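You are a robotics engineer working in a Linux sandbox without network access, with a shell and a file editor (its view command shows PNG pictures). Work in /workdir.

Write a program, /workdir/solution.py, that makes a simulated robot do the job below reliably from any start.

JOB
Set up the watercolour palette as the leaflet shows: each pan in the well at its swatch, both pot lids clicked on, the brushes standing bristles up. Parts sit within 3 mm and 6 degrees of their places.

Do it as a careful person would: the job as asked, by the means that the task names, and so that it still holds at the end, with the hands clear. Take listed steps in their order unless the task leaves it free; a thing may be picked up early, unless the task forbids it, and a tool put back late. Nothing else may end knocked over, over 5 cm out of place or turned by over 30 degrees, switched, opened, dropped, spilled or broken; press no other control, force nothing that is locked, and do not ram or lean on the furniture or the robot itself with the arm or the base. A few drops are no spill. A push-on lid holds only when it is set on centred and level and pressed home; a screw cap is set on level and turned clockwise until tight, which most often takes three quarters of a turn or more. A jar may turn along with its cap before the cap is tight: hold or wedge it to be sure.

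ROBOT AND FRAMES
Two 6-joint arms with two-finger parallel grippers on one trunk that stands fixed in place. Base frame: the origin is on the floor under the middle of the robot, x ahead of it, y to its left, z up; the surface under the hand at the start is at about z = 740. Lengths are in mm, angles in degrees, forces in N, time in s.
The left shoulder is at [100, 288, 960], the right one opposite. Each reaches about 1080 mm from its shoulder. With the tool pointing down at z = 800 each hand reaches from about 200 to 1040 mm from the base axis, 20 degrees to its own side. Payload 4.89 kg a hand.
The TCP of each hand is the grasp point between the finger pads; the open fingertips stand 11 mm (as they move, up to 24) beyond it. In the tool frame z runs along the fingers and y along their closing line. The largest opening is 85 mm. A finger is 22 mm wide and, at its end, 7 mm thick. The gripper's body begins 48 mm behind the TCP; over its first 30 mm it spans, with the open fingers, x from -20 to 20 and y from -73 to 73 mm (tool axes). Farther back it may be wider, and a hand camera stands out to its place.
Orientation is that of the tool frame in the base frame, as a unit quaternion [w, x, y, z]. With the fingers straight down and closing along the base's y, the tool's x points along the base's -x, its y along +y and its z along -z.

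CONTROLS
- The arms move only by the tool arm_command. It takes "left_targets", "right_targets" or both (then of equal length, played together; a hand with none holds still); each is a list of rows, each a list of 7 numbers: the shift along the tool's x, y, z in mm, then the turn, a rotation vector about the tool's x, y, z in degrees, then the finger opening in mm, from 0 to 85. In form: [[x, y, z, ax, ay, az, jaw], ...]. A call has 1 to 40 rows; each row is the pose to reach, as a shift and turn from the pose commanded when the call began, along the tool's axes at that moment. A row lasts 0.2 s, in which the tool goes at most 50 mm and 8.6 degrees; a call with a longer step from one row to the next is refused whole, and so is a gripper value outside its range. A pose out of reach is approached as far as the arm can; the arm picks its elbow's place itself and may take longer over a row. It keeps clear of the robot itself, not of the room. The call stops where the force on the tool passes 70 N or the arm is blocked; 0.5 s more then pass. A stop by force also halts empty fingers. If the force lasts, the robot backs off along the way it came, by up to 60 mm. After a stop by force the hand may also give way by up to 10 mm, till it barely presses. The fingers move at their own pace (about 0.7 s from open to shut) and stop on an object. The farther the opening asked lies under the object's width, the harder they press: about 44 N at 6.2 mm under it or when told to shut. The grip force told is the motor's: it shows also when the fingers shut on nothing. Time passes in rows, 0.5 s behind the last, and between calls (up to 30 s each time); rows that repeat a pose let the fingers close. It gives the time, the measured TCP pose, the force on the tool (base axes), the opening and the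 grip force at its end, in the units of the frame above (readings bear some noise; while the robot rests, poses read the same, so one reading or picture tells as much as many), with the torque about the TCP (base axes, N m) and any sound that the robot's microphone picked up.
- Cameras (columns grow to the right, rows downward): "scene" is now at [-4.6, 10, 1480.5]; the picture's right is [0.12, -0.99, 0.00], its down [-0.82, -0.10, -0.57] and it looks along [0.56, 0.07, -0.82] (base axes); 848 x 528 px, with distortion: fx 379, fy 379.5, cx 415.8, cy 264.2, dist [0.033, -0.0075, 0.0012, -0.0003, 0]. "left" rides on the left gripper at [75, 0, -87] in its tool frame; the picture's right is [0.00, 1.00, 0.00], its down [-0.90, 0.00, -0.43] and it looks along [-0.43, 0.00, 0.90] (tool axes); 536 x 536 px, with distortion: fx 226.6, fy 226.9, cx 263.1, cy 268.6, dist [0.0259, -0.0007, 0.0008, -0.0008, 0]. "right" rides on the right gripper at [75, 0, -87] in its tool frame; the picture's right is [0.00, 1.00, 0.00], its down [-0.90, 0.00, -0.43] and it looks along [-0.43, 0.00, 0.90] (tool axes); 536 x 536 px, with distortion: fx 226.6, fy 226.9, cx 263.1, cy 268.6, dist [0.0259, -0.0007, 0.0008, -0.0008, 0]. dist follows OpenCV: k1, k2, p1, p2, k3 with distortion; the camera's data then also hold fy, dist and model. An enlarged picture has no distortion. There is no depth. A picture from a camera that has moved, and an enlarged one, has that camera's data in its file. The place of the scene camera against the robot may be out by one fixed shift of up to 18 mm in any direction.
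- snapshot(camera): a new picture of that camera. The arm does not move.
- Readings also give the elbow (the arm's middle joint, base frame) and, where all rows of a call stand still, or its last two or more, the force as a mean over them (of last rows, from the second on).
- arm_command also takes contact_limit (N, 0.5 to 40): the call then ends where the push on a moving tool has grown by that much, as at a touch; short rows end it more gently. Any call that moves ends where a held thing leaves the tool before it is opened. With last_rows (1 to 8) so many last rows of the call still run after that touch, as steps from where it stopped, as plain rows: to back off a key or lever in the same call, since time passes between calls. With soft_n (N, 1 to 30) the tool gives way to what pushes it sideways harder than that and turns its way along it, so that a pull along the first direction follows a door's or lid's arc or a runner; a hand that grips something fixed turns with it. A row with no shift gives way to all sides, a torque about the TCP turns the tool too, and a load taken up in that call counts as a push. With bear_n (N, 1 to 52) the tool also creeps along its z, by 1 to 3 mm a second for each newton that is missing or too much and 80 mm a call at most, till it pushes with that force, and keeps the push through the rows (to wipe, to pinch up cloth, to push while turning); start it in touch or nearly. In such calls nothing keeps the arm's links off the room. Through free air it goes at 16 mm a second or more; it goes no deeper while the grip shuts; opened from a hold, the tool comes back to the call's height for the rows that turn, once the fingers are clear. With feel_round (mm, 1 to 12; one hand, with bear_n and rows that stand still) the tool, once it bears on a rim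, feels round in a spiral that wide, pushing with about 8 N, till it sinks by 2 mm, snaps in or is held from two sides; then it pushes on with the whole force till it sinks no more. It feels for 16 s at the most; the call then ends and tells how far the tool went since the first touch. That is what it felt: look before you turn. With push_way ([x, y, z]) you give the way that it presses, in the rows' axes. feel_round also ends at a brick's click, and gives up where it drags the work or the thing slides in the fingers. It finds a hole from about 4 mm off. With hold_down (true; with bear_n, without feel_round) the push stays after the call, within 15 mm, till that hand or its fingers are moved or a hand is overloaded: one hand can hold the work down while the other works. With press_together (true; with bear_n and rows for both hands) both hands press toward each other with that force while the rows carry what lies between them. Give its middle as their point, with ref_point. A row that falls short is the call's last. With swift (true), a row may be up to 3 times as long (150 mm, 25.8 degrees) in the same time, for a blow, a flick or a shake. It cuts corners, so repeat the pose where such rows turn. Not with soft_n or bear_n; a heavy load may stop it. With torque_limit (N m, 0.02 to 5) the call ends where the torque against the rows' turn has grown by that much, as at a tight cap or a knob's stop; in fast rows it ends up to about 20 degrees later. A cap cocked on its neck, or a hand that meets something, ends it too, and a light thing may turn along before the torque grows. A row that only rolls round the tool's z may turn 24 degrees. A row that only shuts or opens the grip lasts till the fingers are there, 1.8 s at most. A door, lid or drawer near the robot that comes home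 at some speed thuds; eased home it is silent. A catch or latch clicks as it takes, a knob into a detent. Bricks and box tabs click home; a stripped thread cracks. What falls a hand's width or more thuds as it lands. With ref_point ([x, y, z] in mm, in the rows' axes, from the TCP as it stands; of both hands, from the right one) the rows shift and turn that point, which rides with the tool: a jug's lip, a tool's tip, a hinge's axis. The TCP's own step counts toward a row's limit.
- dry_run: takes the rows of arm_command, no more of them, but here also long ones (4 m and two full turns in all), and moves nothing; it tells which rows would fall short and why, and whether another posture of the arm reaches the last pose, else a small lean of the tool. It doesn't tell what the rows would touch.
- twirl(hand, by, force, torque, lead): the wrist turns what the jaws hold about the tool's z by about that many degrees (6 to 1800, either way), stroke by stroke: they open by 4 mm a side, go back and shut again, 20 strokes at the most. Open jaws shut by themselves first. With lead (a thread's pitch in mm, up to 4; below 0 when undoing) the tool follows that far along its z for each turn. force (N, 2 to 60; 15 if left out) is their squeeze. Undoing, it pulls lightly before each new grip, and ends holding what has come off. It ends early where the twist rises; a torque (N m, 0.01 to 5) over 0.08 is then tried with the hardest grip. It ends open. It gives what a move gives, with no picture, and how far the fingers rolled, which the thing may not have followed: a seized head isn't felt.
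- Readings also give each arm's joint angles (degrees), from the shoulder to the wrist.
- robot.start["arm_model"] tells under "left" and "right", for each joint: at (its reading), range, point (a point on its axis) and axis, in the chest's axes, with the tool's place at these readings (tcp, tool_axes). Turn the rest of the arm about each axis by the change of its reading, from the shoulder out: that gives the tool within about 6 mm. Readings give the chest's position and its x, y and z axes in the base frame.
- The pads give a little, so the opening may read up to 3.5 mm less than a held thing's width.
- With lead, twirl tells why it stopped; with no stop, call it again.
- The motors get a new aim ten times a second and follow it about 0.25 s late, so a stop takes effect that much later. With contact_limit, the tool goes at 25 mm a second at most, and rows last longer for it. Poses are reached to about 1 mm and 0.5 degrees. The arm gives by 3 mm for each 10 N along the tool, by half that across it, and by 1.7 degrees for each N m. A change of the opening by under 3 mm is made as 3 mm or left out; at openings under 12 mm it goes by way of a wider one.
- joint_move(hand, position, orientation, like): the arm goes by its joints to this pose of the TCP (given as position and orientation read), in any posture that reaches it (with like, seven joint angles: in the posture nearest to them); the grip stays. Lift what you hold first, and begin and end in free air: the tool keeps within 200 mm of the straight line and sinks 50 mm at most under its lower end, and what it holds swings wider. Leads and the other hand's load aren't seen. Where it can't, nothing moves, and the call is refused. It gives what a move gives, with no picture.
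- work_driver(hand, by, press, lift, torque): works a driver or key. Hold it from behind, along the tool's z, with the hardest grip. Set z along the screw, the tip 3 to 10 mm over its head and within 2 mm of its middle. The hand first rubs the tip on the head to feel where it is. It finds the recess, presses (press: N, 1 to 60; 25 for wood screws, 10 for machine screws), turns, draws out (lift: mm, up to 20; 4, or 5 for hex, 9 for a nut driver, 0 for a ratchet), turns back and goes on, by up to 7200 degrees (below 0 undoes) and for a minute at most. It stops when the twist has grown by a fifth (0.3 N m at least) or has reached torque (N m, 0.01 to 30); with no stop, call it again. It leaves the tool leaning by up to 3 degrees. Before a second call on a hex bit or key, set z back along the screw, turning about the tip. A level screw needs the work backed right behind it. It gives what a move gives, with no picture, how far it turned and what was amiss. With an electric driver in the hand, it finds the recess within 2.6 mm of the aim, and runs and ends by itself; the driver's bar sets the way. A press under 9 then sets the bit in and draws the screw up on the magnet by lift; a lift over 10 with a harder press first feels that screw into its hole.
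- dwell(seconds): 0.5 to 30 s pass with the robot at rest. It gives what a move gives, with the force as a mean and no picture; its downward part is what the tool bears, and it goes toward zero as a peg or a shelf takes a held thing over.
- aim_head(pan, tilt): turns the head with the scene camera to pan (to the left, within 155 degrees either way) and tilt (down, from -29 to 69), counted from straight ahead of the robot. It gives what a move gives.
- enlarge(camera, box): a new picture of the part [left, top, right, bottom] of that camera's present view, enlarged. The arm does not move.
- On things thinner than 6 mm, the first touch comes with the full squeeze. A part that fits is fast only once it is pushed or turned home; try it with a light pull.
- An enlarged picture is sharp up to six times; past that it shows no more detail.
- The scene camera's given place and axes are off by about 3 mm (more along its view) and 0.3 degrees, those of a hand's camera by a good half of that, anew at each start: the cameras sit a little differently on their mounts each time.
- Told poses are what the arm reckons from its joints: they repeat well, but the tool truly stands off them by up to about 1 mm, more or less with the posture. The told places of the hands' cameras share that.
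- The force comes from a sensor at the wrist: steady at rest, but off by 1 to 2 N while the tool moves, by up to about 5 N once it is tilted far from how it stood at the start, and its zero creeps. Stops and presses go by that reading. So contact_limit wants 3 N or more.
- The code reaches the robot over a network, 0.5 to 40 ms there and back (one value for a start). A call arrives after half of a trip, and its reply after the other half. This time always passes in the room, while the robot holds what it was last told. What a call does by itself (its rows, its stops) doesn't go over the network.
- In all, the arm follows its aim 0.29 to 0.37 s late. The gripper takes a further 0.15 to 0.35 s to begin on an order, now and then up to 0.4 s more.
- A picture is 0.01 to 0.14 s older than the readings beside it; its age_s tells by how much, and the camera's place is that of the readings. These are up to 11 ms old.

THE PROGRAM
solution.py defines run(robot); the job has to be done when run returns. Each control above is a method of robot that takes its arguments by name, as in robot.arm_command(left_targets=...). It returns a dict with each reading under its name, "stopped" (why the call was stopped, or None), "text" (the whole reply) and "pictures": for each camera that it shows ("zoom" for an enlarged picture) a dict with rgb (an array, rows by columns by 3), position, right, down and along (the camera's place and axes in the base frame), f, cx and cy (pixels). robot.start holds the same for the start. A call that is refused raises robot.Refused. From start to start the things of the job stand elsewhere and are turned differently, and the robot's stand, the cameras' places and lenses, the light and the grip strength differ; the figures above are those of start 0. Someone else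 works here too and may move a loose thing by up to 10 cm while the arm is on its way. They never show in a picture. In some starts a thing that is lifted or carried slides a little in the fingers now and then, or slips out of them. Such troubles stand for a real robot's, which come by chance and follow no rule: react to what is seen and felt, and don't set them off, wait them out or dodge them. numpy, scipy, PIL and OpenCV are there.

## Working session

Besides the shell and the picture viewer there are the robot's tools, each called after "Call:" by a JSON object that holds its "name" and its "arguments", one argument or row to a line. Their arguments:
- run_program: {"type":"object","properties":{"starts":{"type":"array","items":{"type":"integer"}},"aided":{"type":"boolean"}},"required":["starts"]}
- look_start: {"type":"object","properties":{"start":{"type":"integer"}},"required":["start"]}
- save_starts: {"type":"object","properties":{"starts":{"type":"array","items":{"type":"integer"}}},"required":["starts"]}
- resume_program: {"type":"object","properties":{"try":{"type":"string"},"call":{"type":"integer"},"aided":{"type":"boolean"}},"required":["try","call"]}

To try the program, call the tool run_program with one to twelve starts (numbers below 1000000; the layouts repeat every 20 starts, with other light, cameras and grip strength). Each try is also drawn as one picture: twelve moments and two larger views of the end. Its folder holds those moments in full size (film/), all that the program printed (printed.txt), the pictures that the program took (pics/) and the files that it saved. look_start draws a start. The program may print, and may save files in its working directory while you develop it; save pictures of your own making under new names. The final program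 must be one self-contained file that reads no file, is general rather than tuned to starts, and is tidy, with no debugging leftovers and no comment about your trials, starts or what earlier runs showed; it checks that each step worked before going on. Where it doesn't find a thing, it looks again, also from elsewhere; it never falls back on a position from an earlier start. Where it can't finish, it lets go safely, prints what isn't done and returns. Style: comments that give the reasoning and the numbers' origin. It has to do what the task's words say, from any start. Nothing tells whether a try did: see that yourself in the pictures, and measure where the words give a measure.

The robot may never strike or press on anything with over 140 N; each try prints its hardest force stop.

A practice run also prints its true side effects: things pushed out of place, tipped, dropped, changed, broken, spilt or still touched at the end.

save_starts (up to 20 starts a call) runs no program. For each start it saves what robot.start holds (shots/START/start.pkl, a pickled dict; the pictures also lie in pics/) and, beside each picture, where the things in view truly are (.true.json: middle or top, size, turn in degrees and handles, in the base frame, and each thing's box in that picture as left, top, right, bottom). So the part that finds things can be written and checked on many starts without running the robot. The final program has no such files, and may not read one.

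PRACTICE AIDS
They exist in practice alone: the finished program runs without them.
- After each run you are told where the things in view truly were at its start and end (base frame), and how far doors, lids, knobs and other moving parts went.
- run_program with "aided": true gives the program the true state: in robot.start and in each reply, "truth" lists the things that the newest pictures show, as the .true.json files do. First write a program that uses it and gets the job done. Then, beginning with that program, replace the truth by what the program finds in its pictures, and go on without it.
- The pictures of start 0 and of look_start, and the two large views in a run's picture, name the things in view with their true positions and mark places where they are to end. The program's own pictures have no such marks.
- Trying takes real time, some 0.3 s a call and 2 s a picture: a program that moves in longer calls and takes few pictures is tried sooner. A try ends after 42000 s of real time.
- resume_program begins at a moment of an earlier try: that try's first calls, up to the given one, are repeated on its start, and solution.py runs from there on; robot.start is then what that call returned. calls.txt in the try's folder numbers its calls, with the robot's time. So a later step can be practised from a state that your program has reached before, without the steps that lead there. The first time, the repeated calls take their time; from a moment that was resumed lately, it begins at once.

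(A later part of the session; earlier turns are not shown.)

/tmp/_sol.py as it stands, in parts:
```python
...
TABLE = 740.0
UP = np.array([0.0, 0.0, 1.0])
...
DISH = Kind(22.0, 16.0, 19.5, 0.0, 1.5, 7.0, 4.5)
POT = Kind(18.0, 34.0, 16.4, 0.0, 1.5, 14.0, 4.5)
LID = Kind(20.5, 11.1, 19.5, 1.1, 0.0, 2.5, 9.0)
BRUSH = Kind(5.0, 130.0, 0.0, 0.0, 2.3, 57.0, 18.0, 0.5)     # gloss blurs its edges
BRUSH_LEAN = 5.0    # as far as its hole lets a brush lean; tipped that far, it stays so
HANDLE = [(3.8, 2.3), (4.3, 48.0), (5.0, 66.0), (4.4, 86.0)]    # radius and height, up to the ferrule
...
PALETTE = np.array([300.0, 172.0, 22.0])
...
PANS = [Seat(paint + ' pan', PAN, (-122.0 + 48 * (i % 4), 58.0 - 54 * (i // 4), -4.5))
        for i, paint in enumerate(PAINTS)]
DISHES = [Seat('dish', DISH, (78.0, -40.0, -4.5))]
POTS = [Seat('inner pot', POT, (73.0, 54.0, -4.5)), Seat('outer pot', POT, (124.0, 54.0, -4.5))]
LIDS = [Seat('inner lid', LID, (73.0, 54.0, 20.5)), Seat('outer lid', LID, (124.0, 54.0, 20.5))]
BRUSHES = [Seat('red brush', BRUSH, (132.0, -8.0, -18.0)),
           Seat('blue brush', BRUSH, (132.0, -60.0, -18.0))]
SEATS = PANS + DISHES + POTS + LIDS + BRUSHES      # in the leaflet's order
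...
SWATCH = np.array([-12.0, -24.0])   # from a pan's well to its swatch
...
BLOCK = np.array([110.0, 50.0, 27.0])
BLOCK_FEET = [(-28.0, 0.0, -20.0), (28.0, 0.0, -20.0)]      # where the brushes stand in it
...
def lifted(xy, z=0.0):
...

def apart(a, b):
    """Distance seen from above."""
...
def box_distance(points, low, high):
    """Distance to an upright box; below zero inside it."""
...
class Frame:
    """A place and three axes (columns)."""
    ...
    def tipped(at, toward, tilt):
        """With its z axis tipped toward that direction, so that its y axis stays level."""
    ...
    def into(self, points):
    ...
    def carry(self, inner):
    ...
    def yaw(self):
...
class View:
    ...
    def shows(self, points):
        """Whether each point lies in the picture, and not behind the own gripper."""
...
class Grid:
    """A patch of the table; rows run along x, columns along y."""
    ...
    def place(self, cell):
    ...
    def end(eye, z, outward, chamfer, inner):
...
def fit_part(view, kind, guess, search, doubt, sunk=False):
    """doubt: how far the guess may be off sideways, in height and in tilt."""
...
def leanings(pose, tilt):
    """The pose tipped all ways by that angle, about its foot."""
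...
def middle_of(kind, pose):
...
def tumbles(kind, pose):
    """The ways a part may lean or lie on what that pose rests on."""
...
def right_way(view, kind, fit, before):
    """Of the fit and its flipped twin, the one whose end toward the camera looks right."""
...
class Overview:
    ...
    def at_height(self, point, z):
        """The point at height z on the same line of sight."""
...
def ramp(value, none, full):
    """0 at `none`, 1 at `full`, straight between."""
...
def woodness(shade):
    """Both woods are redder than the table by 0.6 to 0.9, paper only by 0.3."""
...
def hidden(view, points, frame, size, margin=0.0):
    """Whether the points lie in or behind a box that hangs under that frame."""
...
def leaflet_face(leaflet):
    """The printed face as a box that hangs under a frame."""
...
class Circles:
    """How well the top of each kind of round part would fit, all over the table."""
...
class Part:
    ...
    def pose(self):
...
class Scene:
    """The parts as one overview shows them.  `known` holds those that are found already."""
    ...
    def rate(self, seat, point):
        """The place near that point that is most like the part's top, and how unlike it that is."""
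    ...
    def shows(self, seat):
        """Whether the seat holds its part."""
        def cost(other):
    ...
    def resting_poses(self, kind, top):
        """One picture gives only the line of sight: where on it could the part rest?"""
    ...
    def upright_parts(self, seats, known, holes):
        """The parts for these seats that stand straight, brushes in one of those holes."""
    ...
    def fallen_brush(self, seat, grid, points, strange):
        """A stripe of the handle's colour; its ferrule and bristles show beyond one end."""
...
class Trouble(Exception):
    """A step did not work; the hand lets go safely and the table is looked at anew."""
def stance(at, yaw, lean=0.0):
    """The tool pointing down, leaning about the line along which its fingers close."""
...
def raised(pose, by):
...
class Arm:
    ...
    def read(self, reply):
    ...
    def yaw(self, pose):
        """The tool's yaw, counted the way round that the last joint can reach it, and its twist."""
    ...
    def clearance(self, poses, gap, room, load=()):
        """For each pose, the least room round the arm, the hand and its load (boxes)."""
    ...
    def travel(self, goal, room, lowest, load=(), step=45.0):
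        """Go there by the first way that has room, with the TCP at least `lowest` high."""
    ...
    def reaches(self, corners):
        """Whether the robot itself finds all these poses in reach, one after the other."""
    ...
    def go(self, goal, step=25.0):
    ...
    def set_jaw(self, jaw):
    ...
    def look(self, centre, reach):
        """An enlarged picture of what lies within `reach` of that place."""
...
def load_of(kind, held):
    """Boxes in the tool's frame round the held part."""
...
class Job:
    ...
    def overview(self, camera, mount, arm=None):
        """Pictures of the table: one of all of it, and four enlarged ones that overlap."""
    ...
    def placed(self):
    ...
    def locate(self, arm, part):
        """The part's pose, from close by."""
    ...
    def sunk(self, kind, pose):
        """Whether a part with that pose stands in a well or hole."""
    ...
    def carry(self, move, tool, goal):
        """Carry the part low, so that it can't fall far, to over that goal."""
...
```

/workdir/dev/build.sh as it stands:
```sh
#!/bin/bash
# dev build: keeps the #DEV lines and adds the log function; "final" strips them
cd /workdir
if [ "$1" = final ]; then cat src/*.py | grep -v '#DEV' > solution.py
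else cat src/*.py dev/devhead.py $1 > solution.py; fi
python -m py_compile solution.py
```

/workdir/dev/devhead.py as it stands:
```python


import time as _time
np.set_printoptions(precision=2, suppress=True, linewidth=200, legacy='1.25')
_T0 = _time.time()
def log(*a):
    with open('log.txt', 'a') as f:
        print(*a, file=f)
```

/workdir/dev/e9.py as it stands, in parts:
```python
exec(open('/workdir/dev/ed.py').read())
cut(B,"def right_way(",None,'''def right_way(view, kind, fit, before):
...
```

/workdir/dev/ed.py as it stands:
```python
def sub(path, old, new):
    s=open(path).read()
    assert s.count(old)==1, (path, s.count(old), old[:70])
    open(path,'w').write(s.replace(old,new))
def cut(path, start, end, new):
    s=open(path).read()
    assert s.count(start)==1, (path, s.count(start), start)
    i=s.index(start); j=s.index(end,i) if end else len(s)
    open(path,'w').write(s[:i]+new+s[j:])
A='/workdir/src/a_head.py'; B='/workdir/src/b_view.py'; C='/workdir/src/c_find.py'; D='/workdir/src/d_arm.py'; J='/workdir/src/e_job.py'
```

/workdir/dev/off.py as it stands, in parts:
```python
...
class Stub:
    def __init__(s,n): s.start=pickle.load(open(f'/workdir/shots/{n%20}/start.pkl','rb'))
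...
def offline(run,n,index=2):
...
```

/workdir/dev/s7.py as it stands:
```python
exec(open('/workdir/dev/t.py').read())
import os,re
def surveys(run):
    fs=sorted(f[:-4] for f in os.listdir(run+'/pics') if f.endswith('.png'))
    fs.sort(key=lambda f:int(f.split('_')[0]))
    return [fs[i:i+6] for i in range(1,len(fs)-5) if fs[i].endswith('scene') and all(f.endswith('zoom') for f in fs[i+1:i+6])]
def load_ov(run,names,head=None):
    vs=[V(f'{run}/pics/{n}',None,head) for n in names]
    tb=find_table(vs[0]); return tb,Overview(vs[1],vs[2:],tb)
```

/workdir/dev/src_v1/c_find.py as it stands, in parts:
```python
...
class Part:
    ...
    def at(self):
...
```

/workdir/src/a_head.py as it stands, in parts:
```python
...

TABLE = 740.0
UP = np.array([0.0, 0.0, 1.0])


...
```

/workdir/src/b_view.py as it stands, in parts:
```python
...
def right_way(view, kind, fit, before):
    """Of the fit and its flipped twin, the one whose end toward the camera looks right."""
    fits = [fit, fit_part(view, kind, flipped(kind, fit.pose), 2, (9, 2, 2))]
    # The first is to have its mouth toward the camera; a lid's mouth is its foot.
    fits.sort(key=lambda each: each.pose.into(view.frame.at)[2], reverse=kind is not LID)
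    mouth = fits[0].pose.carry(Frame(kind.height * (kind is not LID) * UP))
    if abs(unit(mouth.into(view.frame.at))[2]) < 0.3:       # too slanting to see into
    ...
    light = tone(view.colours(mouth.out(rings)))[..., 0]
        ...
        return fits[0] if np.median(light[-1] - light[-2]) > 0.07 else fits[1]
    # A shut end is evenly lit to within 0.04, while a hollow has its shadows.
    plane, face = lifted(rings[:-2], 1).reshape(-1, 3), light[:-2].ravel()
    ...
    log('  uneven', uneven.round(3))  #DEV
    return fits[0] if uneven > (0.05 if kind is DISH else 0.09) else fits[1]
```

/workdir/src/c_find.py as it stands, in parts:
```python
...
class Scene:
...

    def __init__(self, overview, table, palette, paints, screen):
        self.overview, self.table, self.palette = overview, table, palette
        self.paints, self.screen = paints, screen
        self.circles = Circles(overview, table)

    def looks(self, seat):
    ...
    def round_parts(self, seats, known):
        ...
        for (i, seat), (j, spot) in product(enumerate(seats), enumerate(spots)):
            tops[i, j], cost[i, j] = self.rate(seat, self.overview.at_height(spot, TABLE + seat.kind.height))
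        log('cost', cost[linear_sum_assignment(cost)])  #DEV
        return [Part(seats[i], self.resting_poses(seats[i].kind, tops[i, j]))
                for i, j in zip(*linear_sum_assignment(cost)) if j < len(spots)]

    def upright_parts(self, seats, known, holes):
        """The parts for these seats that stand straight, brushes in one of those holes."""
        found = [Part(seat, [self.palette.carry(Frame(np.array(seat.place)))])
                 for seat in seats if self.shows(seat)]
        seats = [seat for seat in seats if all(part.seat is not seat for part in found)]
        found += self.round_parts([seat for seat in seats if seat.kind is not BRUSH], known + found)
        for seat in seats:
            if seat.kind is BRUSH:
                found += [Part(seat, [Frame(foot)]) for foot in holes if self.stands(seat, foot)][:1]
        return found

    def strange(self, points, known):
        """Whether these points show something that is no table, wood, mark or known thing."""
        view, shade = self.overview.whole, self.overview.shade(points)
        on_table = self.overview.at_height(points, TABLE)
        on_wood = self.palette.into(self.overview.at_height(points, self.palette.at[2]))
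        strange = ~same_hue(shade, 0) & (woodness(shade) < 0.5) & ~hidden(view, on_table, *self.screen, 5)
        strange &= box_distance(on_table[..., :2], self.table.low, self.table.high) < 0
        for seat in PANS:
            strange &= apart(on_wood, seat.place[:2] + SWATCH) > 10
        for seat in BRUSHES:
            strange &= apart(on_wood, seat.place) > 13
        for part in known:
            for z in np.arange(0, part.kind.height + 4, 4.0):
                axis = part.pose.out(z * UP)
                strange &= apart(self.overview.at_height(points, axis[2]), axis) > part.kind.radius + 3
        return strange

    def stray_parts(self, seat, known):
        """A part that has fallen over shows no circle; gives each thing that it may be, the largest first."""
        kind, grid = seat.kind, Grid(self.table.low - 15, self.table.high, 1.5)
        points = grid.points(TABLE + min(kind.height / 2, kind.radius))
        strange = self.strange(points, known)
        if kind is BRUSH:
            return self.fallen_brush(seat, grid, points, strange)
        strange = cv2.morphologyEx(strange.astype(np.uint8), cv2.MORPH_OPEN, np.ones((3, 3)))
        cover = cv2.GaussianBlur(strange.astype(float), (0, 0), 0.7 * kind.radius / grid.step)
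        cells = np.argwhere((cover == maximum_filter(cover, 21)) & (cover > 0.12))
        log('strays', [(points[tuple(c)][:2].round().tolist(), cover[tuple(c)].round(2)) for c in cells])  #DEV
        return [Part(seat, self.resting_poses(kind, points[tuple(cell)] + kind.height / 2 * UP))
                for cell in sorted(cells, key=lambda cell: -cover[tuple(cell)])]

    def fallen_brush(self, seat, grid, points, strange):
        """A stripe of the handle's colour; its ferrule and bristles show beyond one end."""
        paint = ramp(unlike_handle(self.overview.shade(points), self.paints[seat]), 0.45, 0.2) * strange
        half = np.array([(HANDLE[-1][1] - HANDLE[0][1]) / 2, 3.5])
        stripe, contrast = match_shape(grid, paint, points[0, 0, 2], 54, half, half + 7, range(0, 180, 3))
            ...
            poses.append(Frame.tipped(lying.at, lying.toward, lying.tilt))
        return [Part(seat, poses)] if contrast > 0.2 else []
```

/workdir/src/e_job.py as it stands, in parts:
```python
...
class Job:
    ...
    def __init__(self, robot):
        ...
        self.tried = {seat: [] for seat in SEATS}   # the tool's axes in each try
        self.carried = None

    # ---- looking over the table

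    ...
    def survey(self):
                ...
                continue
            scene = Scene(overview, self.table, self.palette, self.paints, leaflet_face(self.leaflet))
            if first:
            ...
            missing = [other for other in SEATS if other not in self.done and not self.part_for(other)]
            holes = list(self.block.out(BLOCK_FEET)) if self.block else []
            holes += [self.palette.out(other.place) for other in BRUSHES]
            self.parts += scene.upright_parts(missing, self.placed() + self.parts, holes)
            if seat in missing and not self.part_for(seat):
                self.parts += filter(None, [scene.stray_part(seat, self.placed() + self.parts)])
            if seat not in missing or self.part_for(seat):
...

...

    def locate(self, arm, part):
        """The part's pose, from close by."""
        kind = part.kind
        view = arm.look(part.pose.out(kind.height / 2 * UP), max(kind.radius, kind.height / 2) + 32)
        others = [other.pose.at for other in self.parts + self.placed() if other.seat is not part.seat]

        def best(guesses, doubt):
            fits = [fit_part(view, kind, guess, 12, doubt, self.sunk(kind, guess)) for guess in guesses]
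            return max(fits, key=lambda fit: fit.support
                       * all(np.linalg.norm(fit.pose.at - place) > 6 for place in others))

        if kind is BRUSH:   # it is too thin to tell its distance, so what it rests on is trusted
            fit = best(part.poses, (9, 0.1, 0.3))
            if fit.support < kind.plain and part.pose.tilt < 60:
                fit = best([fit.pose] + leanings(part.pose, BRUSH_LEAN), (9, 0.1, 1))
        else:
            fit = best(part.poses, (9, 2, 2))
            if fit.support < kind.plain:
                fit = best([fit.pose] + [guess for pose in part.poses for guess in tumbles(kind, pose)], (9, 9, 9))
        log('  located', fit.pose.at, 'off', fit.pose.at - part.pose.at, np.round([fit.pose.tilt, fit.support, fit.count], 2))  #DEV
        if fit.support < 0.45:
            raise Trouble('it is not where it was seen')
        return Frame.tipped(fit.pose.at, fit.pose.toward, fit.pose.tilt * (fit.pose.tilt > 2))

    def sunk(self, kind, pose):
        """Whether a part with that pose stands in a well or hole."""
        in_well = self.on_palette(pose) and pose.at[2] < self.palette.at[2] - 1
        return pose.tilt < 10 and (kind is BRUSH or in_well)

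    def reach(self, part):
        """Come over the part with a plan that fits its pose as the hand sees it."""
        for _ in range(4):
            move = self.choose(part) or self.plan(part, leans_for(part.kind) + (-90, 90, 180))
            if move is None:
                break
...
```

```bash
cd /workdir && cp -r src dev/src_v4 && cat > /tmp/p1.py <<'EOF'
exec(open('/workdir/dev/ed.py').read())
sub(B,"""    return fits[0] if uneven > (0.05 if kind is DISH else 0.09) else fits[1]""",
"""    return fits[0] if uneven > {DISH: 0.055, POT: 0.07, LID: 0.095}[kind] else fits[1]""")
sub(B,"""    # A shut end is evenly lit to within 0.04, while a hollow has its shadows.""",
"""    # A shut end is evenly lit to within 0.035 (the glossy lid: 0.06); a hollow has twice that.""")
sub(C,"""    def __init__(self, overview, table, palette, paints, screen):
        self.overview, self.table, self.palette = overview, table, palette
        self.paints, self.screen = paints, screen
        self.circles = Circles(overview, table)
""","""    def __init__(self, overview, table, palette, paints, screen, blanks):
        self.overview, self.table, self.palette = overview, table, palette
        self.paints, self.screen, self.blanks = paints, screen, blanks
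        self.circles = Circles(overview, table)

    def doubts(self, kind, point):
        \"\"\"How often a hand has looked in vain for such a part on that line of sight.\"\"\"
        return sum(other is kind and apart(self.overview.at_height(point, blank[2]), blank) < 20
                   for other, blank in self.blanks)
""")
sub(C,"""            tops[i, j], cost[i, j] = self.rate(seat, self.overview.at_height(spot, TABLE + seat.kind.height))
""","""            tops[i, j], cost[i, j] = self.rate(seat, self.overview.at_height(spot, TABLE + seat.kind.height))
            cost[i, j] += 0.2 * self.doubts(seat.kind, spot)
""")
sub(C,"""        found = [Part(seat, [self.palette.carry(Frame(np.array(seat.place)))])
                 for seat in seats if self.shows(seat)]
""","""        found = [Part(seat, [self.palette.carry(Frame(np.array(seat.place)))])
                 for seat in seats if self.shows(seat)]
        found = [part for part in found if not self.doubts(part.kind, middle_of(part.kind, part.pose))]
""")
cut(C,"    def strange(self, points, known):","    def fallen_brush(",'''    def strange(self, points, known):
        """How surely these points show something that is no table, wood, mark or known thing."""
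        view, shade = self.overview.whole, self.overview.shade(points)
        on_table = self.overview.at_height(points, TABLE)
        on_wood = self.palette.into(self.overview.at_height(points, self.palette.at[2]))
        free = (woodness(shade) < 0.5) & ~hidden(view, on_table, *self.screen, 5)
        free &= box_distance(on_table[..., :2], self.table.low, self.table.high) < 0
        for seat in PANS:
            free &= apart(on_wood, seat.place[:2] + SWATCH) > 10
        for seat in BRUSHES:
            free &= apart(on_wood, seat.place) > 13
        for part in known:
            for z in np.arange(0, part.kind.height + 4, 4.0):
                axis = part.pose.out(z * UP)
                free &= apart(self.overview.at_height(points, axis[2]), axis) > part.kind.radius + 3
        # Shadows keep the table's hue to within 0.08; black and steel differ from it by 0.11 or more.
        hue = np.linalg.norm(cv2.GaussianBlur(shade[..., 1:], (0, 0), 1), axis=-1)
        return free * ramp(hue, 0.07, 0.12)

    def stray_part(self, seat, known):
        """A part that has fallen over shows no circle, so it is taken to be the largest strange thing."""
        kind, grid = seat.kind, Grid(self.table.low - 15, self.table.high, 1.5)
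        points = grid.points(TABLE + min(kind.height / 2, kind.radius))
        strange = self.strange(points, known)
        if kind is BRUSH:
            return self.fallen_brush(seat, grid, points, strange)
        strange = cv2.morphologyEx(strange, cv2.MORPH_OPEN, np.ones((3, 3)))
        cover = cv2.GaussianBlur(strange, (0, 0), 0.7 * kind.radius / grid.step)
        spots = [(cover[cell] / 3 ** self.doubts(kind, points[cell]), points[cell])
                 for cell in zip(*np.nonzero((cover == maximum_filter(cover, 21)) & (cover > 0.12)))]
        log('strays', [(p[:2].round().tolist(), c.round(2)) for c, p in spots])  #DEV
        share, middle = max(spots, key=lambda spot: spot[0], default=(0, None))
        return Part(seat, self.resting_poses(kind, middle + kind.height / 2 * UP)) if share > 0.12 else None

''')
sub(C,'''"""A stripe of the handle's colour; its ferrule and bristles show beyond one end."""''',
'''"""A stripe of the handle's colour; which end is its foot, and how high it lies, is left open."""''')
sub(C,"        return [Part(seat, poses)] if contrast > 0.2 else []","        return Part(seat, poses) if contrast > 0.2 else None")
sub(J,"""        self.carried = None

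    # ---- looking""","""        self.blanks = []                    # kinds and places at which a hand looked in vain
        self.carried = None

    # ---- looking""")
sub(J,"scene = Scene(overview, self.table, self.palette, self.paints, leaflet_face(self.leaflet))",
"scene = Scene(overview, self.table, self.palette, self.paints, leaflet_face(self.leaflet), self.blanks)")
cut(J,"    def locate(self, arm, part):","    def sunk(",'''    def locate(self, arm, part):
        """The part's pose, from close by."""
        kind, middle = part.kind, middle_of(part.kind, part.pose)
        view = arm.look(middle, max(kind.radius, kind.height / 2) + 32)
        others = [other.pose.at for other in self.parts + self.placed() if other.seat is not part.seat]

        def best(guesses, doubt):
            fits = [fit_part(view, kind, guess, 12, doubt, self.sunk(kind, guess)) for guess in guesses]
            return max(fits, key=lambda fit: fit.support
                       * all(np.linalg.norm(fit.pose.at - place) > 6 for place in others))

        if kind is not BRUSH:
            fit = best(part.poses, (9, 2, 2))
            if fit.support < kind.plain:
                fit = best([fit.pose] + [each for pose in part.poses for each in tumbles(kind, pose)], (9, 9, 9))
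            # After a mishap it may be upside down; like parts may have changed places, too.
            if any(self.failures[seat] for seat in SEATS if seat.kind is kind):
                fit = right_way(view, kind, fit, part.pose)
        elif part.pose.tilt < 60:   # too thin to tell its distance, so what it rests on is trusted
            fit = best(part.poses, (9, 0.1, 0.3))
            if fit.support < kind.plain:
                fit = best([fit.pose] + leanings(part.pose, BRUSH_LEAN), (9, 0.1, 1))
        else:
            fit = best(part.poses, (9, 3, 3))
            if fit.pose.out([0 * UP, HANDLE[-1][1] * UP])[:, 2].max() < TABLE + 13:    # flat on the table
                fit = best([Frame.tipped(lifted(fit.pose.at, TABLE + HANDLE[0][0]), fit.pose.toward, 89)],
                           (9, 0.1, 0.3))
        log('  located', fit.pose.at, 'off', fit.pose.at - part.pose.at, np.round([fit.pose.tilt, fit.support, fit.count], 2))  #DEV
        if fit.support < 0.45:
            self.blanks.append((kind, middle))
            raise Trouble('it is not where it was seen')
        return Frame.tipped(fit.pose.at, fit.pose.toward, fit.pose.tilt * (fit.pose.tilt > 2))

''')
EOF
python /tmp/p1.py && cat > dev/o10.py <<'EOF'
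exec(open('/workdir/dev/off.py').read())
import sys
for run in sys.argv[1:]:
    n=int(run.split('start')[1])
    job,ov=offline(run,n)
    sc=Scene(ov,job.table,job.palette,job.paints,leaflet_face(job.leaflet),[])
    log=lambda *a:print(run,*a)
    sc.stray_part(PANS[0],job.parts)
    out=[]
    for name in ('white pan','black pan','gold pan','copper pan','dish','inner pot','inner lid'):
        part=[p for p in job.parts if p.seat.name==name]
        if not part: out.append((name,None)); continue
        part=part[0]; got=[]
        log=lambda *a:got.append(a[1])
        s=sc.stray_part(part.seat,[p for p in job.parts if p is not part])
        out.append((name,s and round(min(apart(q.at,part.pose.at) for q in s.poses)),max([c for p,c in got[0] if apart(p,part.pose.at)<25],default=0)))
    print('   ',out)
EOF
python dev/o10.py runs/023_start1{1,2,6,7,8,9} runs/021_start1{0,3,4,5} runs/020_start{4,9} runs/028_start1 2>&1 | sed 's/np.float64//g' | cut -c1-400
```

```text
runs/023_start11 strays []
    [('white pan', 2, np.float32(0.76)), ('black pan', 1, np.float32(0.76)), ('gold pan', 0, np.float32(0.64)), ('copper pan', 13, np.float32(0.32)), ('dish', 3, np.float32(0.78)), ('inner pot', 7, np.float32(0.67)), ('inner lid', 5, np.float32(0.64))]
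runs/023_start12 strays [([492.0, -71.0], np.float32(0.21)), ([546.0, -64.0], np.float32(0.28))]
    [('white pan', 2, np.float32(0.74)), ('black pan', 1, np.float32(0.75)), ('gold pan', 1, np.float32(0.62)), ('copper pan', 14, np.float32(0.34)), ('dish', 3, np.float32(0.71)), ('inner pot', 4, np.float32(0.67)), ('inner lid', 6, np.float32(0.63))]
runs/023_start16 strays [([306.0, 580.0], np.float32(0.34))]
    [('white pan', 2, np.float32(0.75)), ('black pan', 1, np.float32(0.77)), ('gold pan', 0, np.float32(0.6)), ('copper pan', 372, np.float32(0.27)), ('dish', 1, np.float32(0.72)), ('inner pot', 5, np.float32(0.69)), ('inner lid', 6, np.float32(0.64))]
runs/023_start17 strays [([471.0, -90.0], np.float32(0.19)), ([1083.0, -136.0], np.float32(0.46))]
    [('white pan', 3, np.float32(0.75)), ('black pan', 1, np.float32(0.78)), ('gold pan', 2, np.float32(0.63)), ('copper pan', 574, np.float32(0.33)), ('dish', 3, np.float32(0.64)), ('inner pot', 4, np.float32(0.67)), ('inner lid', 6, np.float32(0.62))]
runs/023_start18 strays []
    [('white pan', 1, np.float32(0.74)), ('black pan', 1, np.float32(0.75)), ('gold pan', 1, np.float32(0.61)), ('copper pan', 13, np.float32(0.3)), ('dish', 3, np.float32(0.75)), ('inner pot', 5, np.float32(0.66)), ('inner lid', 4, np.float32(0.61))]
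runs/023_start19 strays [([514.0, -74.0], np.float32(0.22))]
    [('white pan', 2, np.float32(0.75)), ('black pan', 2, np.float32(0.76)), ('gold pan', 0, np.float32(0.64)), ('copper pan', 12, np.float32(0.31)), ('dish', 4, np.float32(0.74)), ('inner pot', 2, np.float32(0.71)), ('inner lid', 5, np.float32(0.61))]
runs/021_start10 strays [([405.0, -108.0], np.float32(0.17)), ([430.0, -111.0], np.float32(0.17)), ([1034.0, 578.0], np.float32(0.27))]
    [('white pan', 2, np.float32(0.73)), ('black pan', 1, np.float32(0.76)), ('gold pan', 1, np.float32(0.62)), ('copper pan', 13, np.float32(0.3)), ('dish', 2, np.float32(0.71)), ('inner pot', 5, np.float32(0.67)), ('inner lid', 5, np.float32(0.62))]
runs/021_start13 strays [([724.0, -60.0], np.float32(0.17)), ([774.0, 630.0], np.float32(0.67)), ([844.0, 224.0], np.float32(0.12))]
    [('white pan', 2, np.float32(0.75)), ('black pan', 1, np.float32(0.78)), ('gold pan', 297, np.float32(0.6)), ('copper pan', 235, np.float32(0.33)), ('dish', 4, np.float32(0.72)), ('inner pot', 7, np.float32(0.67)), ('inner lid', 791, np.float32(0.6))]
runs/021_start14 strays [([1122.0, 578.0], np.float32(0.15)), ([1190.0, 578.0], np.float32(0.25))]
    [('white pan', 1, np.float32(0.75)), ('black pan', 1, np.float32(0.77)), ('gold pan', 2, np.float32(0.64)), ('copper pan', 13, np.float32(0.34)), ('dish', 4, np.float32(0.74)), ('inner pot', 5, np.float32(0.66)), ('inner lid', 6, np.float32(0.61))]
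runs/021_start15 strays []
    [('white pan', 2, np.float32(0.76)), ('black pan', 0, np.float32(0.75)), ('gold pan', 1, np.float32(0.62)), ('copper pan', 14, np.float32(0.3)), ('dish', 3, np.float32(0.71)), ('inner pot', 4, np.float32(0.65)), ('inner lid', 4, np.float32(0.6))]
runs/020_start4 strays [([506.0, -153.0], np.float32(0.15)), ([1078.0, 526.0], np.float32(0.39))]
    [('white pan', 2, np.float32(0.74)), ('black pan', 1, np.float32(0.77)), ('gold pan', 2, np.float32(0.64)), ('copper pan', 462, np.float32(0.29)), ('dish', 3, np.float32(0.73)), ('inner pot', 6, np.float32(0.67)), ('inner lid', 6, np.float32(0.64))]
runs/020_start9 strays [([517.0, -53.0], np.float32(0.12)), ([566.0, -42.0], np.float32(0.12))]
    [('white pan', 2, np.float32(0.76)), ('black pan', 1, np.float32(0.77)), ('gold pan', 1, np.float32(0.63)), ('copper pan', 13, np.float32(0.34)), ('dish', 3, np.float32(0.72)), ('inner pot', 5, np.float32(0.63)), ('inner lid', 5, np.float32(0.61))]
runs/028_start1 strays [([572.0, -140.0], np.float32(0.13))]
    [('white pan', 1, np.float32(0.75)), ('black pan', 0, np.float32(0.78)), ('gold pan', 2, np.float32(0.63)), ('copper pan', 13, np.float32(0.36)), ('dish', 3, np.float32(0.75)), ('inner pot', 6, np.float32(0.66)), ('inner lid', 5, np.float32(0.62))]
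```

```bash
cd /workdir && cat > /tmp/p2.py <<'EOF'
exec(open('/workdir/dev/ed.py').read())
sub(C,"""    def __init__(self, overview, table, palette, paints, screen, blanks):
        self.overview, self.table, self.palette = overview, table, palette
        self.paints, self.screen, self.blanks = paints, screen, blanks
""","""    def __init__(self, overview, table, palette, block, leaflet, paints, blanks):
        self.overview, self.table, self.palette, self.block = overview, table, palette, block
        self.screen, self.paints, self.blanks = leaflet_face(leaflet), paints, blanks
""")
sub(C,"""        free = (woodness(shade) < 0.5) & ~hidden(view, on_table, *self.screen, 5)
        free &= box_distance(on_table[..., :2], self.table.low, self.table.high) < 0
""","""        free = ~hidden(view, on_table, *self.screen, 5)
        free &= box_distance(on_table[..., :2], self.table.low, self.table.high) < -8
        for frame, size in ((self.palette, PALETTE), (self.block, BLOCK)):
            if frame:
                free &= ~hidden(view, on_table, frame, size, 4) | (woodness(shade) < 0.5)
""")
sub(C,"""        kind, grid = seat.kind, Grid(self.table.low - 15, self.table.high, 1.5)
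""","""        kind, grid = seat.kind, Grid(self.table.low - 15, (REACH, self.table.high[1]), 1.5)
""")
sub(A,"""TABLE = 740.0
""","""TABLE = 740.0
REACH = 1040.0      # how far ahead the hands get
""")
sub(J,"scene = Scene(overview, self.table, self.palette, self.paints, leaflet_face(self.leaflet), self.blanks)",
"scene = Scene(overview, self.table, self.palette, self.block, self.leaflet, self.paints, self.blanks)")
sub(J,"""            holes = list(self.block.out(BLOCK_FEET)) if self.block else []
            holes += [self.palette.out(other.place) for other in BRUSHES]
            self.parts += scene.upright_parts(missing, self.placed() + self.parts, holes)
""","""            self.parts += scene.upright_parts(missing, self.placed() + self.parts)
""")
sub(C,'''    def upright_parts(self, seats, known, holes):
        """The parts for these seats that stand straight, brushes in one of those holes."""
''','''    def upright_parts(self, seats, known):
        """The parts for these seats that stand straight, the brushes in one of the four holes."""
''')
sub(C,'''        for seat in seats:
            if seat.kind is BRUSH:
                found +=''','''        holes = list(self.block.out(BLOCK_FEET)) if self.block else []
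        holes += [self.palette.out(seat.place) for seat in BRUSHES]
        for seat in seats:
            if seat.kind is BRUSH:
                found +=''')
EOF
python /tmp/p2.py && sed -i 's/Scene(ov,job.table,job.palette,job.paints,leaflet_face(job.leaflet),\[\])/Scene(ov,job.table,job.palette,job.block,job.leaflet,job.paints,[])/; s/max(\[c for/max([float(c) for/' dev/o10.py && python dev/o10.py runs/023_start1{2,6,7} runs/021_start1{0,3,4} runs/020_start{4,9}  2>&1 | sed 's/np.float32//g;s/\(\.[0-9][0-9]\)[0-9]*/\1/g' | cut -c1-400
```

```text
runs/023_start12 strays [([492.0, -71.0], (0.21)), ([546.0, -64.0], (0.28))]
    [('white pan', 2, 0.74), ('black pan', 1, 0.75), ('gold pan', 1, 0.75), ('copper pan', 1, 0.77), ('dish', 3, 0.70), ('inner pot', 4, 0.67), ('inner lid', 6, 0.62)]
runs/023_start16 strays []
    [('white pan', 2, 0.75), ('black pan', 1, 0.76), ('gold pan', 2, 0.75), ('copper pan', 1, 0.76), ('dish', 2, 0.66), ('inner pot', 5, 0.68), ('inner lid', 6, 0.63)]
runs/023_start17 strays [([471.0, -90.0], (0.19)), ([1040.0, -130.0], (0.44))]
    [('white pan', 3, 0.75), ('black pan', 1, 0.77), ('gold pan', 2, 0.75), ('copper pan', 2, 0.77), ('dish', 3, 0.63), ('inner pot', 4, 0.67), ('inner lid', 6, 0.62)]
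runs/021_start10 strays [([405.0, -108.0], (0.17)), ([430.0, -111.0], (0.17))]
    [('white pan', 2, 0.73), ('black pan', 1, 0.75), ('gold pan', 1, 0.74), ('copper pan', 2, 0.76), ('dish', 2, 0.70), ('inner pot', 5, 0.67), ('inner lid', 5, 0.62)]
runs/021_start13 strays [([724.0, -60.0], (0.17)), ([770.0, 613.0], (0.27)), ([844.0, 224.0], (0.12))]
    [('white pan', 2, 0.75), ('black pan', 1, 0.77), ('gold pan', 3, 0.75), ('copper pan', 2, 0.77), ('dish', 4, 0.72), ('inner pot', 7, 0.67), ('inner lid', 6, 0.60)]
runs/021_start14 strays []
    [('white pan', 1, 0.75), ('black pan', 1, 0.76), ('gold pan', 2, 0.72), ('copper pan', 2, 0.77), ('dish', 4, 0.74), ('inner pot', 5, 0.66), ('inner lid', 6, 0.61)]
runs/020_start4 strays [([506.0, -153.0], (0.15))]
    [('white pan', 2, 0.74), ('black pan', 1, 0.76), ('gold pan', 1, 0.74), ('copper pan', 2, 0.76), ('dish', 3, 0.73), ('inner pot', 6, 0.67), ('inner lid', 6, 0.63)]
runs/020_start9 strays [([517.0, -53.0], (0.12)), ([566.0, -42.0], (0.12))]
    [('white pan', 2, 0.75), ('black pan', 1, 0.76), ('gold pan', 2, 0.75), ('copper pan', 2, 0.77), ('dish', 3, 0.72), ('inner pot', 5, 0.62), ('inner lid', 5, 0.61)]
```

```bash
cd /workdir && cat > dev/xd.py <<'EOF'
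# practice only: let each chosen part fall on its first way, tipped at random, to try the recovery
DEV_SEATS = SEATS
class Dropper(Job):
    def __init__(self, robot):
        super().__init__(robot)
        self.rng = np.random.default_rng(int(abs(robot.start['left_position'][0]) * 10) + SEED)
        self.todo = set(PANS[i] for i in self.rng.choice(12, 4, replace=False)) | set(DISHES + POTS[:1] + LIDS[:1] + BRUSHES)
    def carry(self, move, tool, goal):
        seat, arm, kind = move.part.seat, move.arm, move.part.kind
        if seat not in self.todo:
            return super().carry(move, tool, goal)
        self.todo.discard(seat)
        room, load = self.room(arm, seat), load_of(kind, move.held)
        for _ in range(200):
            share = self.rng.uniform(0.15, 1.0)
            at = move.part.pose.at + share * (goal.at - move.part.pose.at)
            lean = self.rng.choice([-38, -30, 30, 40, 48])
            axes = stance(UP, arm.yaw(tool)[0] + self.rng.uniform(-60, 60), lean).axes
            foot = lifted(at, TABLE + 42 + self.rng.uniform(0, 25))
            pose = Frame(foot - axes @ move.held.at, axes)
            if abs(arm.yaw(pose)[1]) < 150 and arm.clearance([pose], arm.jaw + 20, room, load)[0] > 3 and arm.reaches([raised(pose, 40), pose]):
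                break
        arm.travel(pose, room, pose.at[2] + 10, load, step=30.0)
        arm.set_jaw(2 * kind.radius + 14)
        log('DROPPED', seat.name, foot, self.palette.into(foot), lean)
        self.robot.dwell(seconds=2)
        self.carried = None
        arm.go(raised(arm.aim, 60))
        raise Trouble('dropped on purpose')
SEED = 0
def run(robot):
    Dropper(robot).run()
EOF
dev/build.sh dev/xd.py
```

```text
(no output)
```

Call:
{"name": "run_program", "arguments": {
  "starts": [16,2,5,7]
}}

```text
start 16: the program ran to its end; ended at 1175 s after 838 calls; force stops 0; side effects: none; picture: runs/029_start16/film.png
truly, at the start (base frame, mm): wooden palette middle [536.0, 122.0, 751.0], turned -96.0 degrees; deep white pan middle [502.0, 350.0, 746.0], turned 77.0 degrees; deep silver pan middle [402.0, 146.0, 746.0], turned -86.0 degrees; deep gold pan middle [336.0, 403.0, 746.0], turned 21.0 degrees; deep copper pan middle [568.0, 315.0, 746.0], turned 86.0 degrees; deep bronze pan middle [399.0, -17.0, 746.0], turned -91.0 degrees; deep red pan middle [429.0, 416.0, 746.0], turned -52.0 degrees; deep pink pan middle [344.0, 189.0, 746.0], turned 125.0 degrees; deep purple pan middle [566.0, 369.0, 746.0], turned -172.0 degrees; deep blue pan middle [312.0, 65.0, 746.0], turned -111.0 degrees; deep teal pan middle [396.0, 299.0, 746.0], turned 90.0 degrees; deep green pan middle [412.0, 539.0, 746.0], turned -159.0 degrees; deep black pan middle [660.0, 442.0, 746.0], turned -174.0 degrees; steel water pot middle [610.0, -83.0, 757.0], turned -76.0 degrees; steel water pot middle [528.0, -86.0, 757.0], turned -112.0 degrees; mixing dish middle [295.0, 289.0, 748.0], turned -55.0 degrees
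truly, at the end (base frame, mm): wooden palette middle [536.0, 122.0, 751.0], turned -96.0 degrees; deep white pan middle [606.0, 238.0, 763.0], turned 63.0 degrees; deep silver pan middle [602.0, 191.0, 763.0], turned -61.0 degrees; deep gold pan middle [596.0, 142.0, 763.0], turned -16.0 degrees; deep copper pan middle [592.0, 95.0, 763.0], turned 98.0 degrees; deep bronze pan middle [553.0, 243.0, 763.0], turned -91.0 degrees; deep red pan middle [547.0, 196.0, 763.0], turned -136.0 degrees; deep pink pan middle [543.0, 147.0, 763.0], turned 76.0 degrees; deep purple pan middle [538.0, 100.0, 763.0], turned -138.0 degrees; deep blue pan middle [498.0, 249.0, 763.0], turned -64.0 degrees; deep teal pan middle [494.0, 201.0, 763.0], turned -146.0 degrees; deep green pan middle [489.0, 153.0, 763.0], turned 165.0 degrees; deep black pan middle [484.0, 105.0, 763.0], turned -178.0 degrees; steel water pot middle [578.0, -6.0, 774.0], turned -49.0 degrees; steel water pot middle [583.0, 44.0, 774.0], turned -89.0 degrees; mixing dish middle [295.0, 289.0, 748.0], turned -55.0 degrees
white pan: it is not where it was seen
silver pan: dropped on purpose
blue pan: dropped on purpose
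teal pan: dropped on purpose
black pan: dropped on purpose
dish: no free way for the right arm
dish: no free way for the right arm
dish: no free way for the right arm
dish: no free way for the right arm
dish: no free way for the right arm
dish: no free way for the right arm
inner pot: dropped on purpose
inner lid: dropped on purpose
red brush: dropped on purpose
blue brush: dropped on purpose
blue brush: the fingers did not close on it
blue brush: the fingers did not close on it
Not done: dish.

start 2: the program ran to its end; ended at 956 s after 683 calls; force stops 0; side effects: none; picture: runs/029_start2/film.png
truly, at the start (base frame, mm): wooden palette middle [664.0, 122.0, 751.0], turned -87.0 degrees; deep white pan middle [518.0, 378.0, 746.0], turned -155.0 degrees; deep silver pan middle [493.0, 182.0, 746.0], turned -134.0 degrees; deep gold pan middle [420.0, 365.0, 746.0], turned -52.0 degrees; deep copper pan middle [805.0, 330.0, 746.0], turned -95.0 degrees; deep bronze pan middle [420.0, 19.0, 746.0], turned -24.0 degrees; deep red pan middle [628.0, 447.0, 746.0], turned -82.0 degrees; deep pink pan middle [457.0, 266.0, 746.0], turned -38.0 degrees; deep purple pan middle [612.0, 328.0, 746.0], turned -167.0 degrees; deep blue pan middle [478.0, 118.0, 746.0], turned 155.0 degrees; deep teal pan middle [526.0, 275.0, 746.0], turned 47.0 degrees; deep green pan middle [471.0, 474.0, 746.0], turned 28.0 degrees; deep black pan middle [843.0, 395.0, 746.0], turned -3.0 degrees; steel water pot middle [649.0, -73.0, 757.0], turned -84.0 degrees; steel water pot middle [558.0, -117.0, 757.0], turned -24.0 degrees; mixing dish middle [469.0, -138.0, 748.0], turned -84.0 degrees
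truly, at the end (base frame, mm): wooden palette middle [664.0, 122.0, 751.0], turned -87.0 degrees; deep white pan middle [717.0, 246.0, 763.0], turned -168.0 degrees; deep silver pan middle [718.0, 199.0, 763.0], turned 170.0 degrees; deep gold pan middle [721.0, 151.0, 763.0], turned -135.0 degrees; deep copper pan middle [723.0, 103.0, 763.0], turned -83.0 degrees; deep bronze pan middle [663.0, 244.0, 763.0], turned -72.0 degrees; deep red pan middle [665.0, 196.0, 763.0], turned 143.0 degrees; deep pink pan middle [667.0, 148.0, 763.0], turned -86.0 degrees; deep purple pan middle [669.0, 101.0, 763.0], turned 144.0 degrees; deep blue pan middle [609.0, 241.0, 763.0], turned 121.0 degrees; deep teal pan middle [611.0, 194.0, 763.0], turned -2.0 degrees; deep green pan middle [613.0, 146.0, 763.0], turned 2.0 degrees; deep black pan middle [615.0, 98.0, 763.0], turned -67.0 degrees; steel water pot middle [721.0, 51.0, 774.0], turned -25.0 degrees; steel water pot middle [724.0, 0.0, 774.0], turned 46.0 degrees; mixing dish middle [628.0, 42.0, 765.0], turned -105.0 degrees
red pan: dropped on purpose
blue pan: dropped on purpose
green pan: dropped on purpose
black pan: dropped on purpose
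dish: dropped on purpose
inner pot: dropped on purpose
inner lid: dropped on purpose
red brush: dropped on purpose
red brush: no hand has room for it
red brush: no hand has room for it
red brush: no hand has room for it
red brush: no hand has room for it
red brush: no hand has room for it
blue brush: dropped on purpose
Not done: red brush.

start 5: the program ran to its end; ended at 1425 s after 919 calls; force stops 0; side effects: none; picture: runs/029_start5/film.png
truly, at the start (base frame, mm): wooden palette middle [665.0, 177.0, 751.0], turned -91.0 degrees; deep white pan middle [543.0, 450.0, 746.0], turned 114.0 degrees; deep silver pan middle [496.0, 123.0, 746.0], turned 41.0 degrees; deep gold pan middle [497.0, 376.0, 746.0], turned -157.0 degrees; deep copper pan middle [692.0, 375.0, 746.0], turned 58.0 degrees; deep bronze pan middle [507.0, 185.0, 746.0], turned 72.0 degrees; deep red pan middle [642.0, 462.0, 746.0], turned 122.0 degrees; deep pink pan middle [492.0, 275.0, 746.0], turned -94.0 degrees; deep purple pan middle [609.0, 384.0, 746.0], turned -114.0 degrees; deep blue pan middle [413.0, 155.0, 746.0], turned 27.0 degrees; deep teal pan middle [555.0, 378.0, 746.0], turned -90.0 degrees; deep green pan middle [430.0, 464.0, 746.0], turned 21.0 degrees; deep black pan middle [798.0, 523.0, 746.0], turned 5.0 degrees; steel water pot middle [728.0, -18.0, 757.0], turned -64.0 degrees; steel water pot middle [516.0, 62.0, 757.0], turned -98.0 degrees; mixing dish middle [580.0, -183.0, 748.0], turned -116.0 degrees
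truly, at the end (base frame, mm): wooden palette middle [665.0, 177.0, 751.0], turned -91.0 degrees; deep white pan middle [725.0, 297.0, 763.0], turned -97.0 degrees; deep silver pan middle [724.0, 250.0, 763.0], turned 29.0 degrees; deep gold pan middle [723.0, 201.0, 763.0], turned -98.0 degrees; deep copper pan middle [723.0, 154.0, 763.0], turned -52.0 degrees; deep bronze pan middle [672.0, 299.0, 763.0], turned 83.0 degrees; deep red pan middle [671.0, 250.0, 763.0], turned 28.0 degrees; deep pink pan middle [670.0, 203.0, 763.0], turned -47.0 degrees; deep purple pan middle [669.0, 154.0, 763.0], turned 3.0 degrees; deep blue pan middle [618.0, 300.0, 763.0], turned 28.0 degrees; deep teal pan middle [617.0, 252.0, 763.0], turned -53.0 degrees; deep green pan middle [616.0, 203.0, 763.0], turned 45.0 degrees; deep black pan middle [615.0, 156.0, 763.0], turned 6.0 degrees; steel water pot middle [717.0, 52.0, 774.0], turned -55.0 degrees; steel water pot middle [718.0, 102.0, 774.0], turned -147.0 degrees; mixing dish middle [624.0, 99.0, 765.0], turned -25.0 degrees
white pan: dropped on purpose
copper pan: dropped on purpose
purple pan: dropped on purpose
purple pan: no hand has room for it
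purple pan: no hand has room for it
blue pan: dropped on purpose
blue pan: it is not where it was seen
dish: dropped on purpose
inner pot: dropped on purpose
inner lid: dropped on purpose
red brush: dropped on purpose
blue brush: dropped on purpose
The palette is set up.

start 7: the program ran to its end; ended at 1267 s after 850 calls; force stops 0; side effects: none; picture: runs/029_start7/film.png
truly, at the start (base frame, mm): wooden palette middle [634.0, 184.0, 751.0], turned -87.0 degrees; deep white pan middle [609.0, 518.0, 746.0], turned -151.0 degrees; deep silver pan middle [496.0, 296.0, 746.0], turned -115.0 degrees; deep gold pan middle [502.0, 414.0, 746.0], turned -108.0 degrees; deep copper pan middle [738.0, 396.0, 746.0], turned 109.0 degrees; deep bronze pan middle [501.0, 10.0, 746.0], turned 141.0 degrees; deep red pan middle [608.0, 444.0, 746.0], turned -91.0 degrees; deep pink pan middle [421.0, 313.0, 746.0], turned -40.0 degrees; deep purple pan middle [639.0, 378.0, 746.0], turned -87.0 degrees; deep blue pan middle [498.0, 72.0, 746.0], turned 101.0 degrees; deep teal pan middle [556.0, 396.0, 746.0], turned -96.0 degrees; deep green pan middle [536.0, 562.0, 746.0], turned -64.0 degrees; deep black pan middle [701.0, 492.0, 746.0], turned 160.0 degrees; steel water pot middle [703.0, -37.0, 757.0], turned -52.0 degrees; steel water pot middle [623.0, -38.0, 757.0], turned -98.0 degrees; mixing dish middle [465.0, 207.0, 748.0], turned 23.0 degrees
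truly, at the end (base frame, mm): wooden palette middle [634.0, 184.0, 751.0], turned -87.0 degrees; deep white pan middle [685.0, 310.0, 763.0], turned -161.0 degrees; deep silver pan middle [688.0, 262.0, 763.0], turned 172.0 degrees; deep gold pan middle [691.0, 214.0, 763.0], turned 168.0 degrees; deep copper pan middle [693.0, 166.0, 763.0], turned 25.0 degrees; deep bronze pan middle [631.0, 307.0, 763.0], turned -170.0 degrees; deep red pan middle [634.0, 258.0, 763.0], turned -13.0 degrees; deep pink pan middle [637.0, 211.0, 763.0], turned -89.0 degrees; deep purple pan middle [639.0, 163.0, 763.0], turned -174.0 degrees; deep blue pan middle [577.0, 304.0, 763.0], turned 123.0 degrees; deep teal pan middle [580.0, 256.0, 763.0], turned -92.0 degrees; deep green pan middle [583.0, 208.0, 763.0], turned -63.0 degrees; deep black pan middle [586.0, 160.0, 763.0], turned 64.0 degrees; steel water pot middle [692.0, 115.0, 774.0], turned -51.0 degrees; steel water pot middle [695.0, 64.0, 774.0], turned -1.0 degrees; mixing dish middle [599.0, 104.0, 765.0], turned 72.0 degrees
white pan: the fingers did not close on it
white pan: dropped on purpose
red pan: dropped on purpose
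teal pan: dropped on purpose
black pan: dropped on purpose
black pan: no hand has room for it
dish: dropped on purpose
inner pot: dropped on purpose
inner lid: dropped on purpose
red brush: dropped on purpose
blue brush: dropped on purpose
blue brush: the fingers did not close on it
The palette is set up.
```

```bash
cd /workdir; awk '/^== dish/{p=1} /^== inner pot/{p=0} p' runs/029_start16/log.txt | grep -v '^brush cost\|^survey\|^cost' | cut -c1-420 | head -30; echo; awk '/^== red brush/{p=1} p' runs/029_start2/log.txt | grep -v '^brush cost\|^survey\|^cost\|  palette' | cut -c1-260 | head -70
```

```text
== dish 567.6 509
plan right lean 0 yaw [60. 60.] cost 0.77 from [296.25 287.48 740.  ] 0 0 to [488.77  47.8  757.5 ]
  route 3 z 1150 925 least 33.9 ends 33.9
  palette [536.3  120.33 761.72] [-95.4    0.09   1.   700.  ]
  route 3 z 925 925 least 172.7 ends 172.7
  palette [537.58 121.86 761.82] [-95.37   0.02   0.98 701.  ]
  route 3 z 925 925 least 172.6 ends 172.6
  palette [537.12 123.93 761.65] [-95.36   0.04   1.   678.  ]
calibrated right [ 0.55 -1.63 -1.11  0.02 -0.01 -0.02 -0.44  0.77  0.15] 0.84
TROUBLE no free way for the right arm
  route 3 z 925 1150 least 34.0 ends 34.0
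== dish 567.6 525
plan right lean 0 yaw [60. 60.] cost 0.77 from [296.24 287.48 740.  ] 0 0 to [488.85  47.75 757.5 ]
TROUBLE no free way for the right arm
== dish 567.6 533
plan right lean 0 yaw [60. 60.] cost 0.77 from [296.24 287.48 740.  ] 0 0 to [488.86  47.88 757.5 ]
TROUBLE no free way for the right arm
== dish 567.6 540
plan right lean 0 yaw [60. 60.] cost 0.77 from [296.24 287.48 740.  ] 0 0 to [488.86  47.88 757.5 ]
TROUBLE no free way for the right arm
== dish 567.6 547
plan right lean 0 yaw [60. 60.] cost 0.77 from [296.24 287.48 740.  ] 0 0 to [488.86  47.89 757.5 ]
TROUBLE no free way for the right arm
== dish 567.6 556
plan right lean 0 yaw [60. 60.] cost 0.77 from [296.24 287.48 740.  ] 0 0 to [488.86  47.88 757.5 ]
TROUBLE no free way for the right arm

== red brush 786.8 739
plan right lean -25 yaw [24. 24.] cost 0.65 from [431.57 -49.22 747.  ] 0 0 to [664.5   -9.97 744.  ]
  route 3 z 1150 938 least 34.0 ends 34.0
  located [429.41 -48.07 747.  ] off [-2.16  1.15 -0.  ] [ 0.16  0.95 81.  ]
  down [0.2  0.29 0.46] None
  gripped 10.1 25.4 [1.8, -1.1, -1.3]
  route 3 z 908 908 least 4.3 ends 3.7
  REPLY 808.5 thud None [556.6 -24.8 878.1] 23.8
DROPPED red brush [567.97 -25.61 794.61] [ 142.49 -105.22   32.61] -30
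TROUBLE dropped on purpose
  route 3 z 938 1150 least 34.1 ends 34.1
stripe [514.  -21.5 745. ] 174.0 0.84390324
== red brush 786.8 768
TROUBLE no hand has room for it
stripe [514.  -21.5 745. ] 174.0 0.845148
== red brush 786.8 784
TROUBLE no hand has room for it
stripe [514.  -21.5 745. ] 174.0 0.8438567
== red brush 786.8 800
TROUBLE no hand has room for it
stripe [514.  -21.5 745. ] 174.0 0.8476757
== red brush 786.8 816
TROUBLE no hand has room for it
stripe [514.  -21.5 745. ] 174.0 0.8459197
== red brush 786.8 833
TROUBLE no hand has room for it
== blue brush 786.8 847
plan right lean -25 yaw [24. 24.] cost 0.63 from [487.04 -56.67 746.97] 0 0 to [611.86 -12.69 744.  ]
  route 3 z 1150 938 least 34.0 ends 34.0
  located [484.29 -55.98 746.97] off [-2.75  0.7   0.  ] [ 0.21  0.95 81.  ]
  down [0.02 0.3  0.08] None
  gripped 10.1 25.0 [2.1, -1.0, -1.3]
  route 3 z 878 878 least 34.4 ends 6.8
DROPPED blue brush [562.74 -29.35 787.19] [ 146.13 -109.91   25.19] -38
TROUBLE dropped on purpose
  route 3 z 928 1150 least 34.1 ends 34.1
  SHORT [-1.6 -0.3 -1.5] [0.8, 0.7, -0.7]
stripe [550.  -78.5 745. ] 48.00000000000001 0.76868737
== blue brush 786.8 873
plan right lean -52 yaw [48. 12.] cost 2.12 from [ 520.46 -111.31  745.  ] 90 48 to [611.86 -12.68 744.  ]
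  route 3 z 1150 925 least 34.3 ends 34.3
  located [576.02 -47.37 743.8 ] off [55.56 63.94 -1.2 ] [ 89.01   0.73 124.  ]
plan right lean -90 yaw [-132.    0.] cost 3.37 from [576.02 -47.37 743.8 ] 89 -132 to [ 506. -140.  745.]
  route 3 z 925 925 least 91.3 ends 57.8
  located [576.84 -48.23 743.8 ] off [ 0.81 -0.86  0.  ] [ 89.     0.61 124.  ]
  down [ 0.59 -0.09  0.36] None
  gripped 10.1 24.6 [0.9, 0.1, -0.4]
  route 3 z 808 808 least 70.3 ends 11.4
plan right lean -45 yaw [ 0. 12.] cost 1.69 from [ 506.47 -140.24  744.64] 90 0 to [611.86 -12.68 744.  ]
  route 3 z 925 925 least 109.4 ends 66.6
  located [ 505.78 -137.56  743.81] off [-0.69  2.68 -0.84] [ 88.99   0.77 124.  ]
  down [-0.26  0.19  0.25] None
  gripped 9.7 25.6 [0.7, 2.9, 1.8]
  route 3 z 864 864 least 30.6 ends 30.0
  held [41.53 -0.29 73.85] moved [ 0.06 -0.29 -0.34] [ 0.36  0.72 69.  ]
  lowered [ 0.13  1.38 -0.92] [ 0.4  -0.03 -0.47] [3.2, -2.0, 1.0]
  check [ 0.09  0.04 -0.  ] [  0.68 -66.65   0.82  81.  ]
  route 3 z 929 1150 least 34.1 ends 34.1
```

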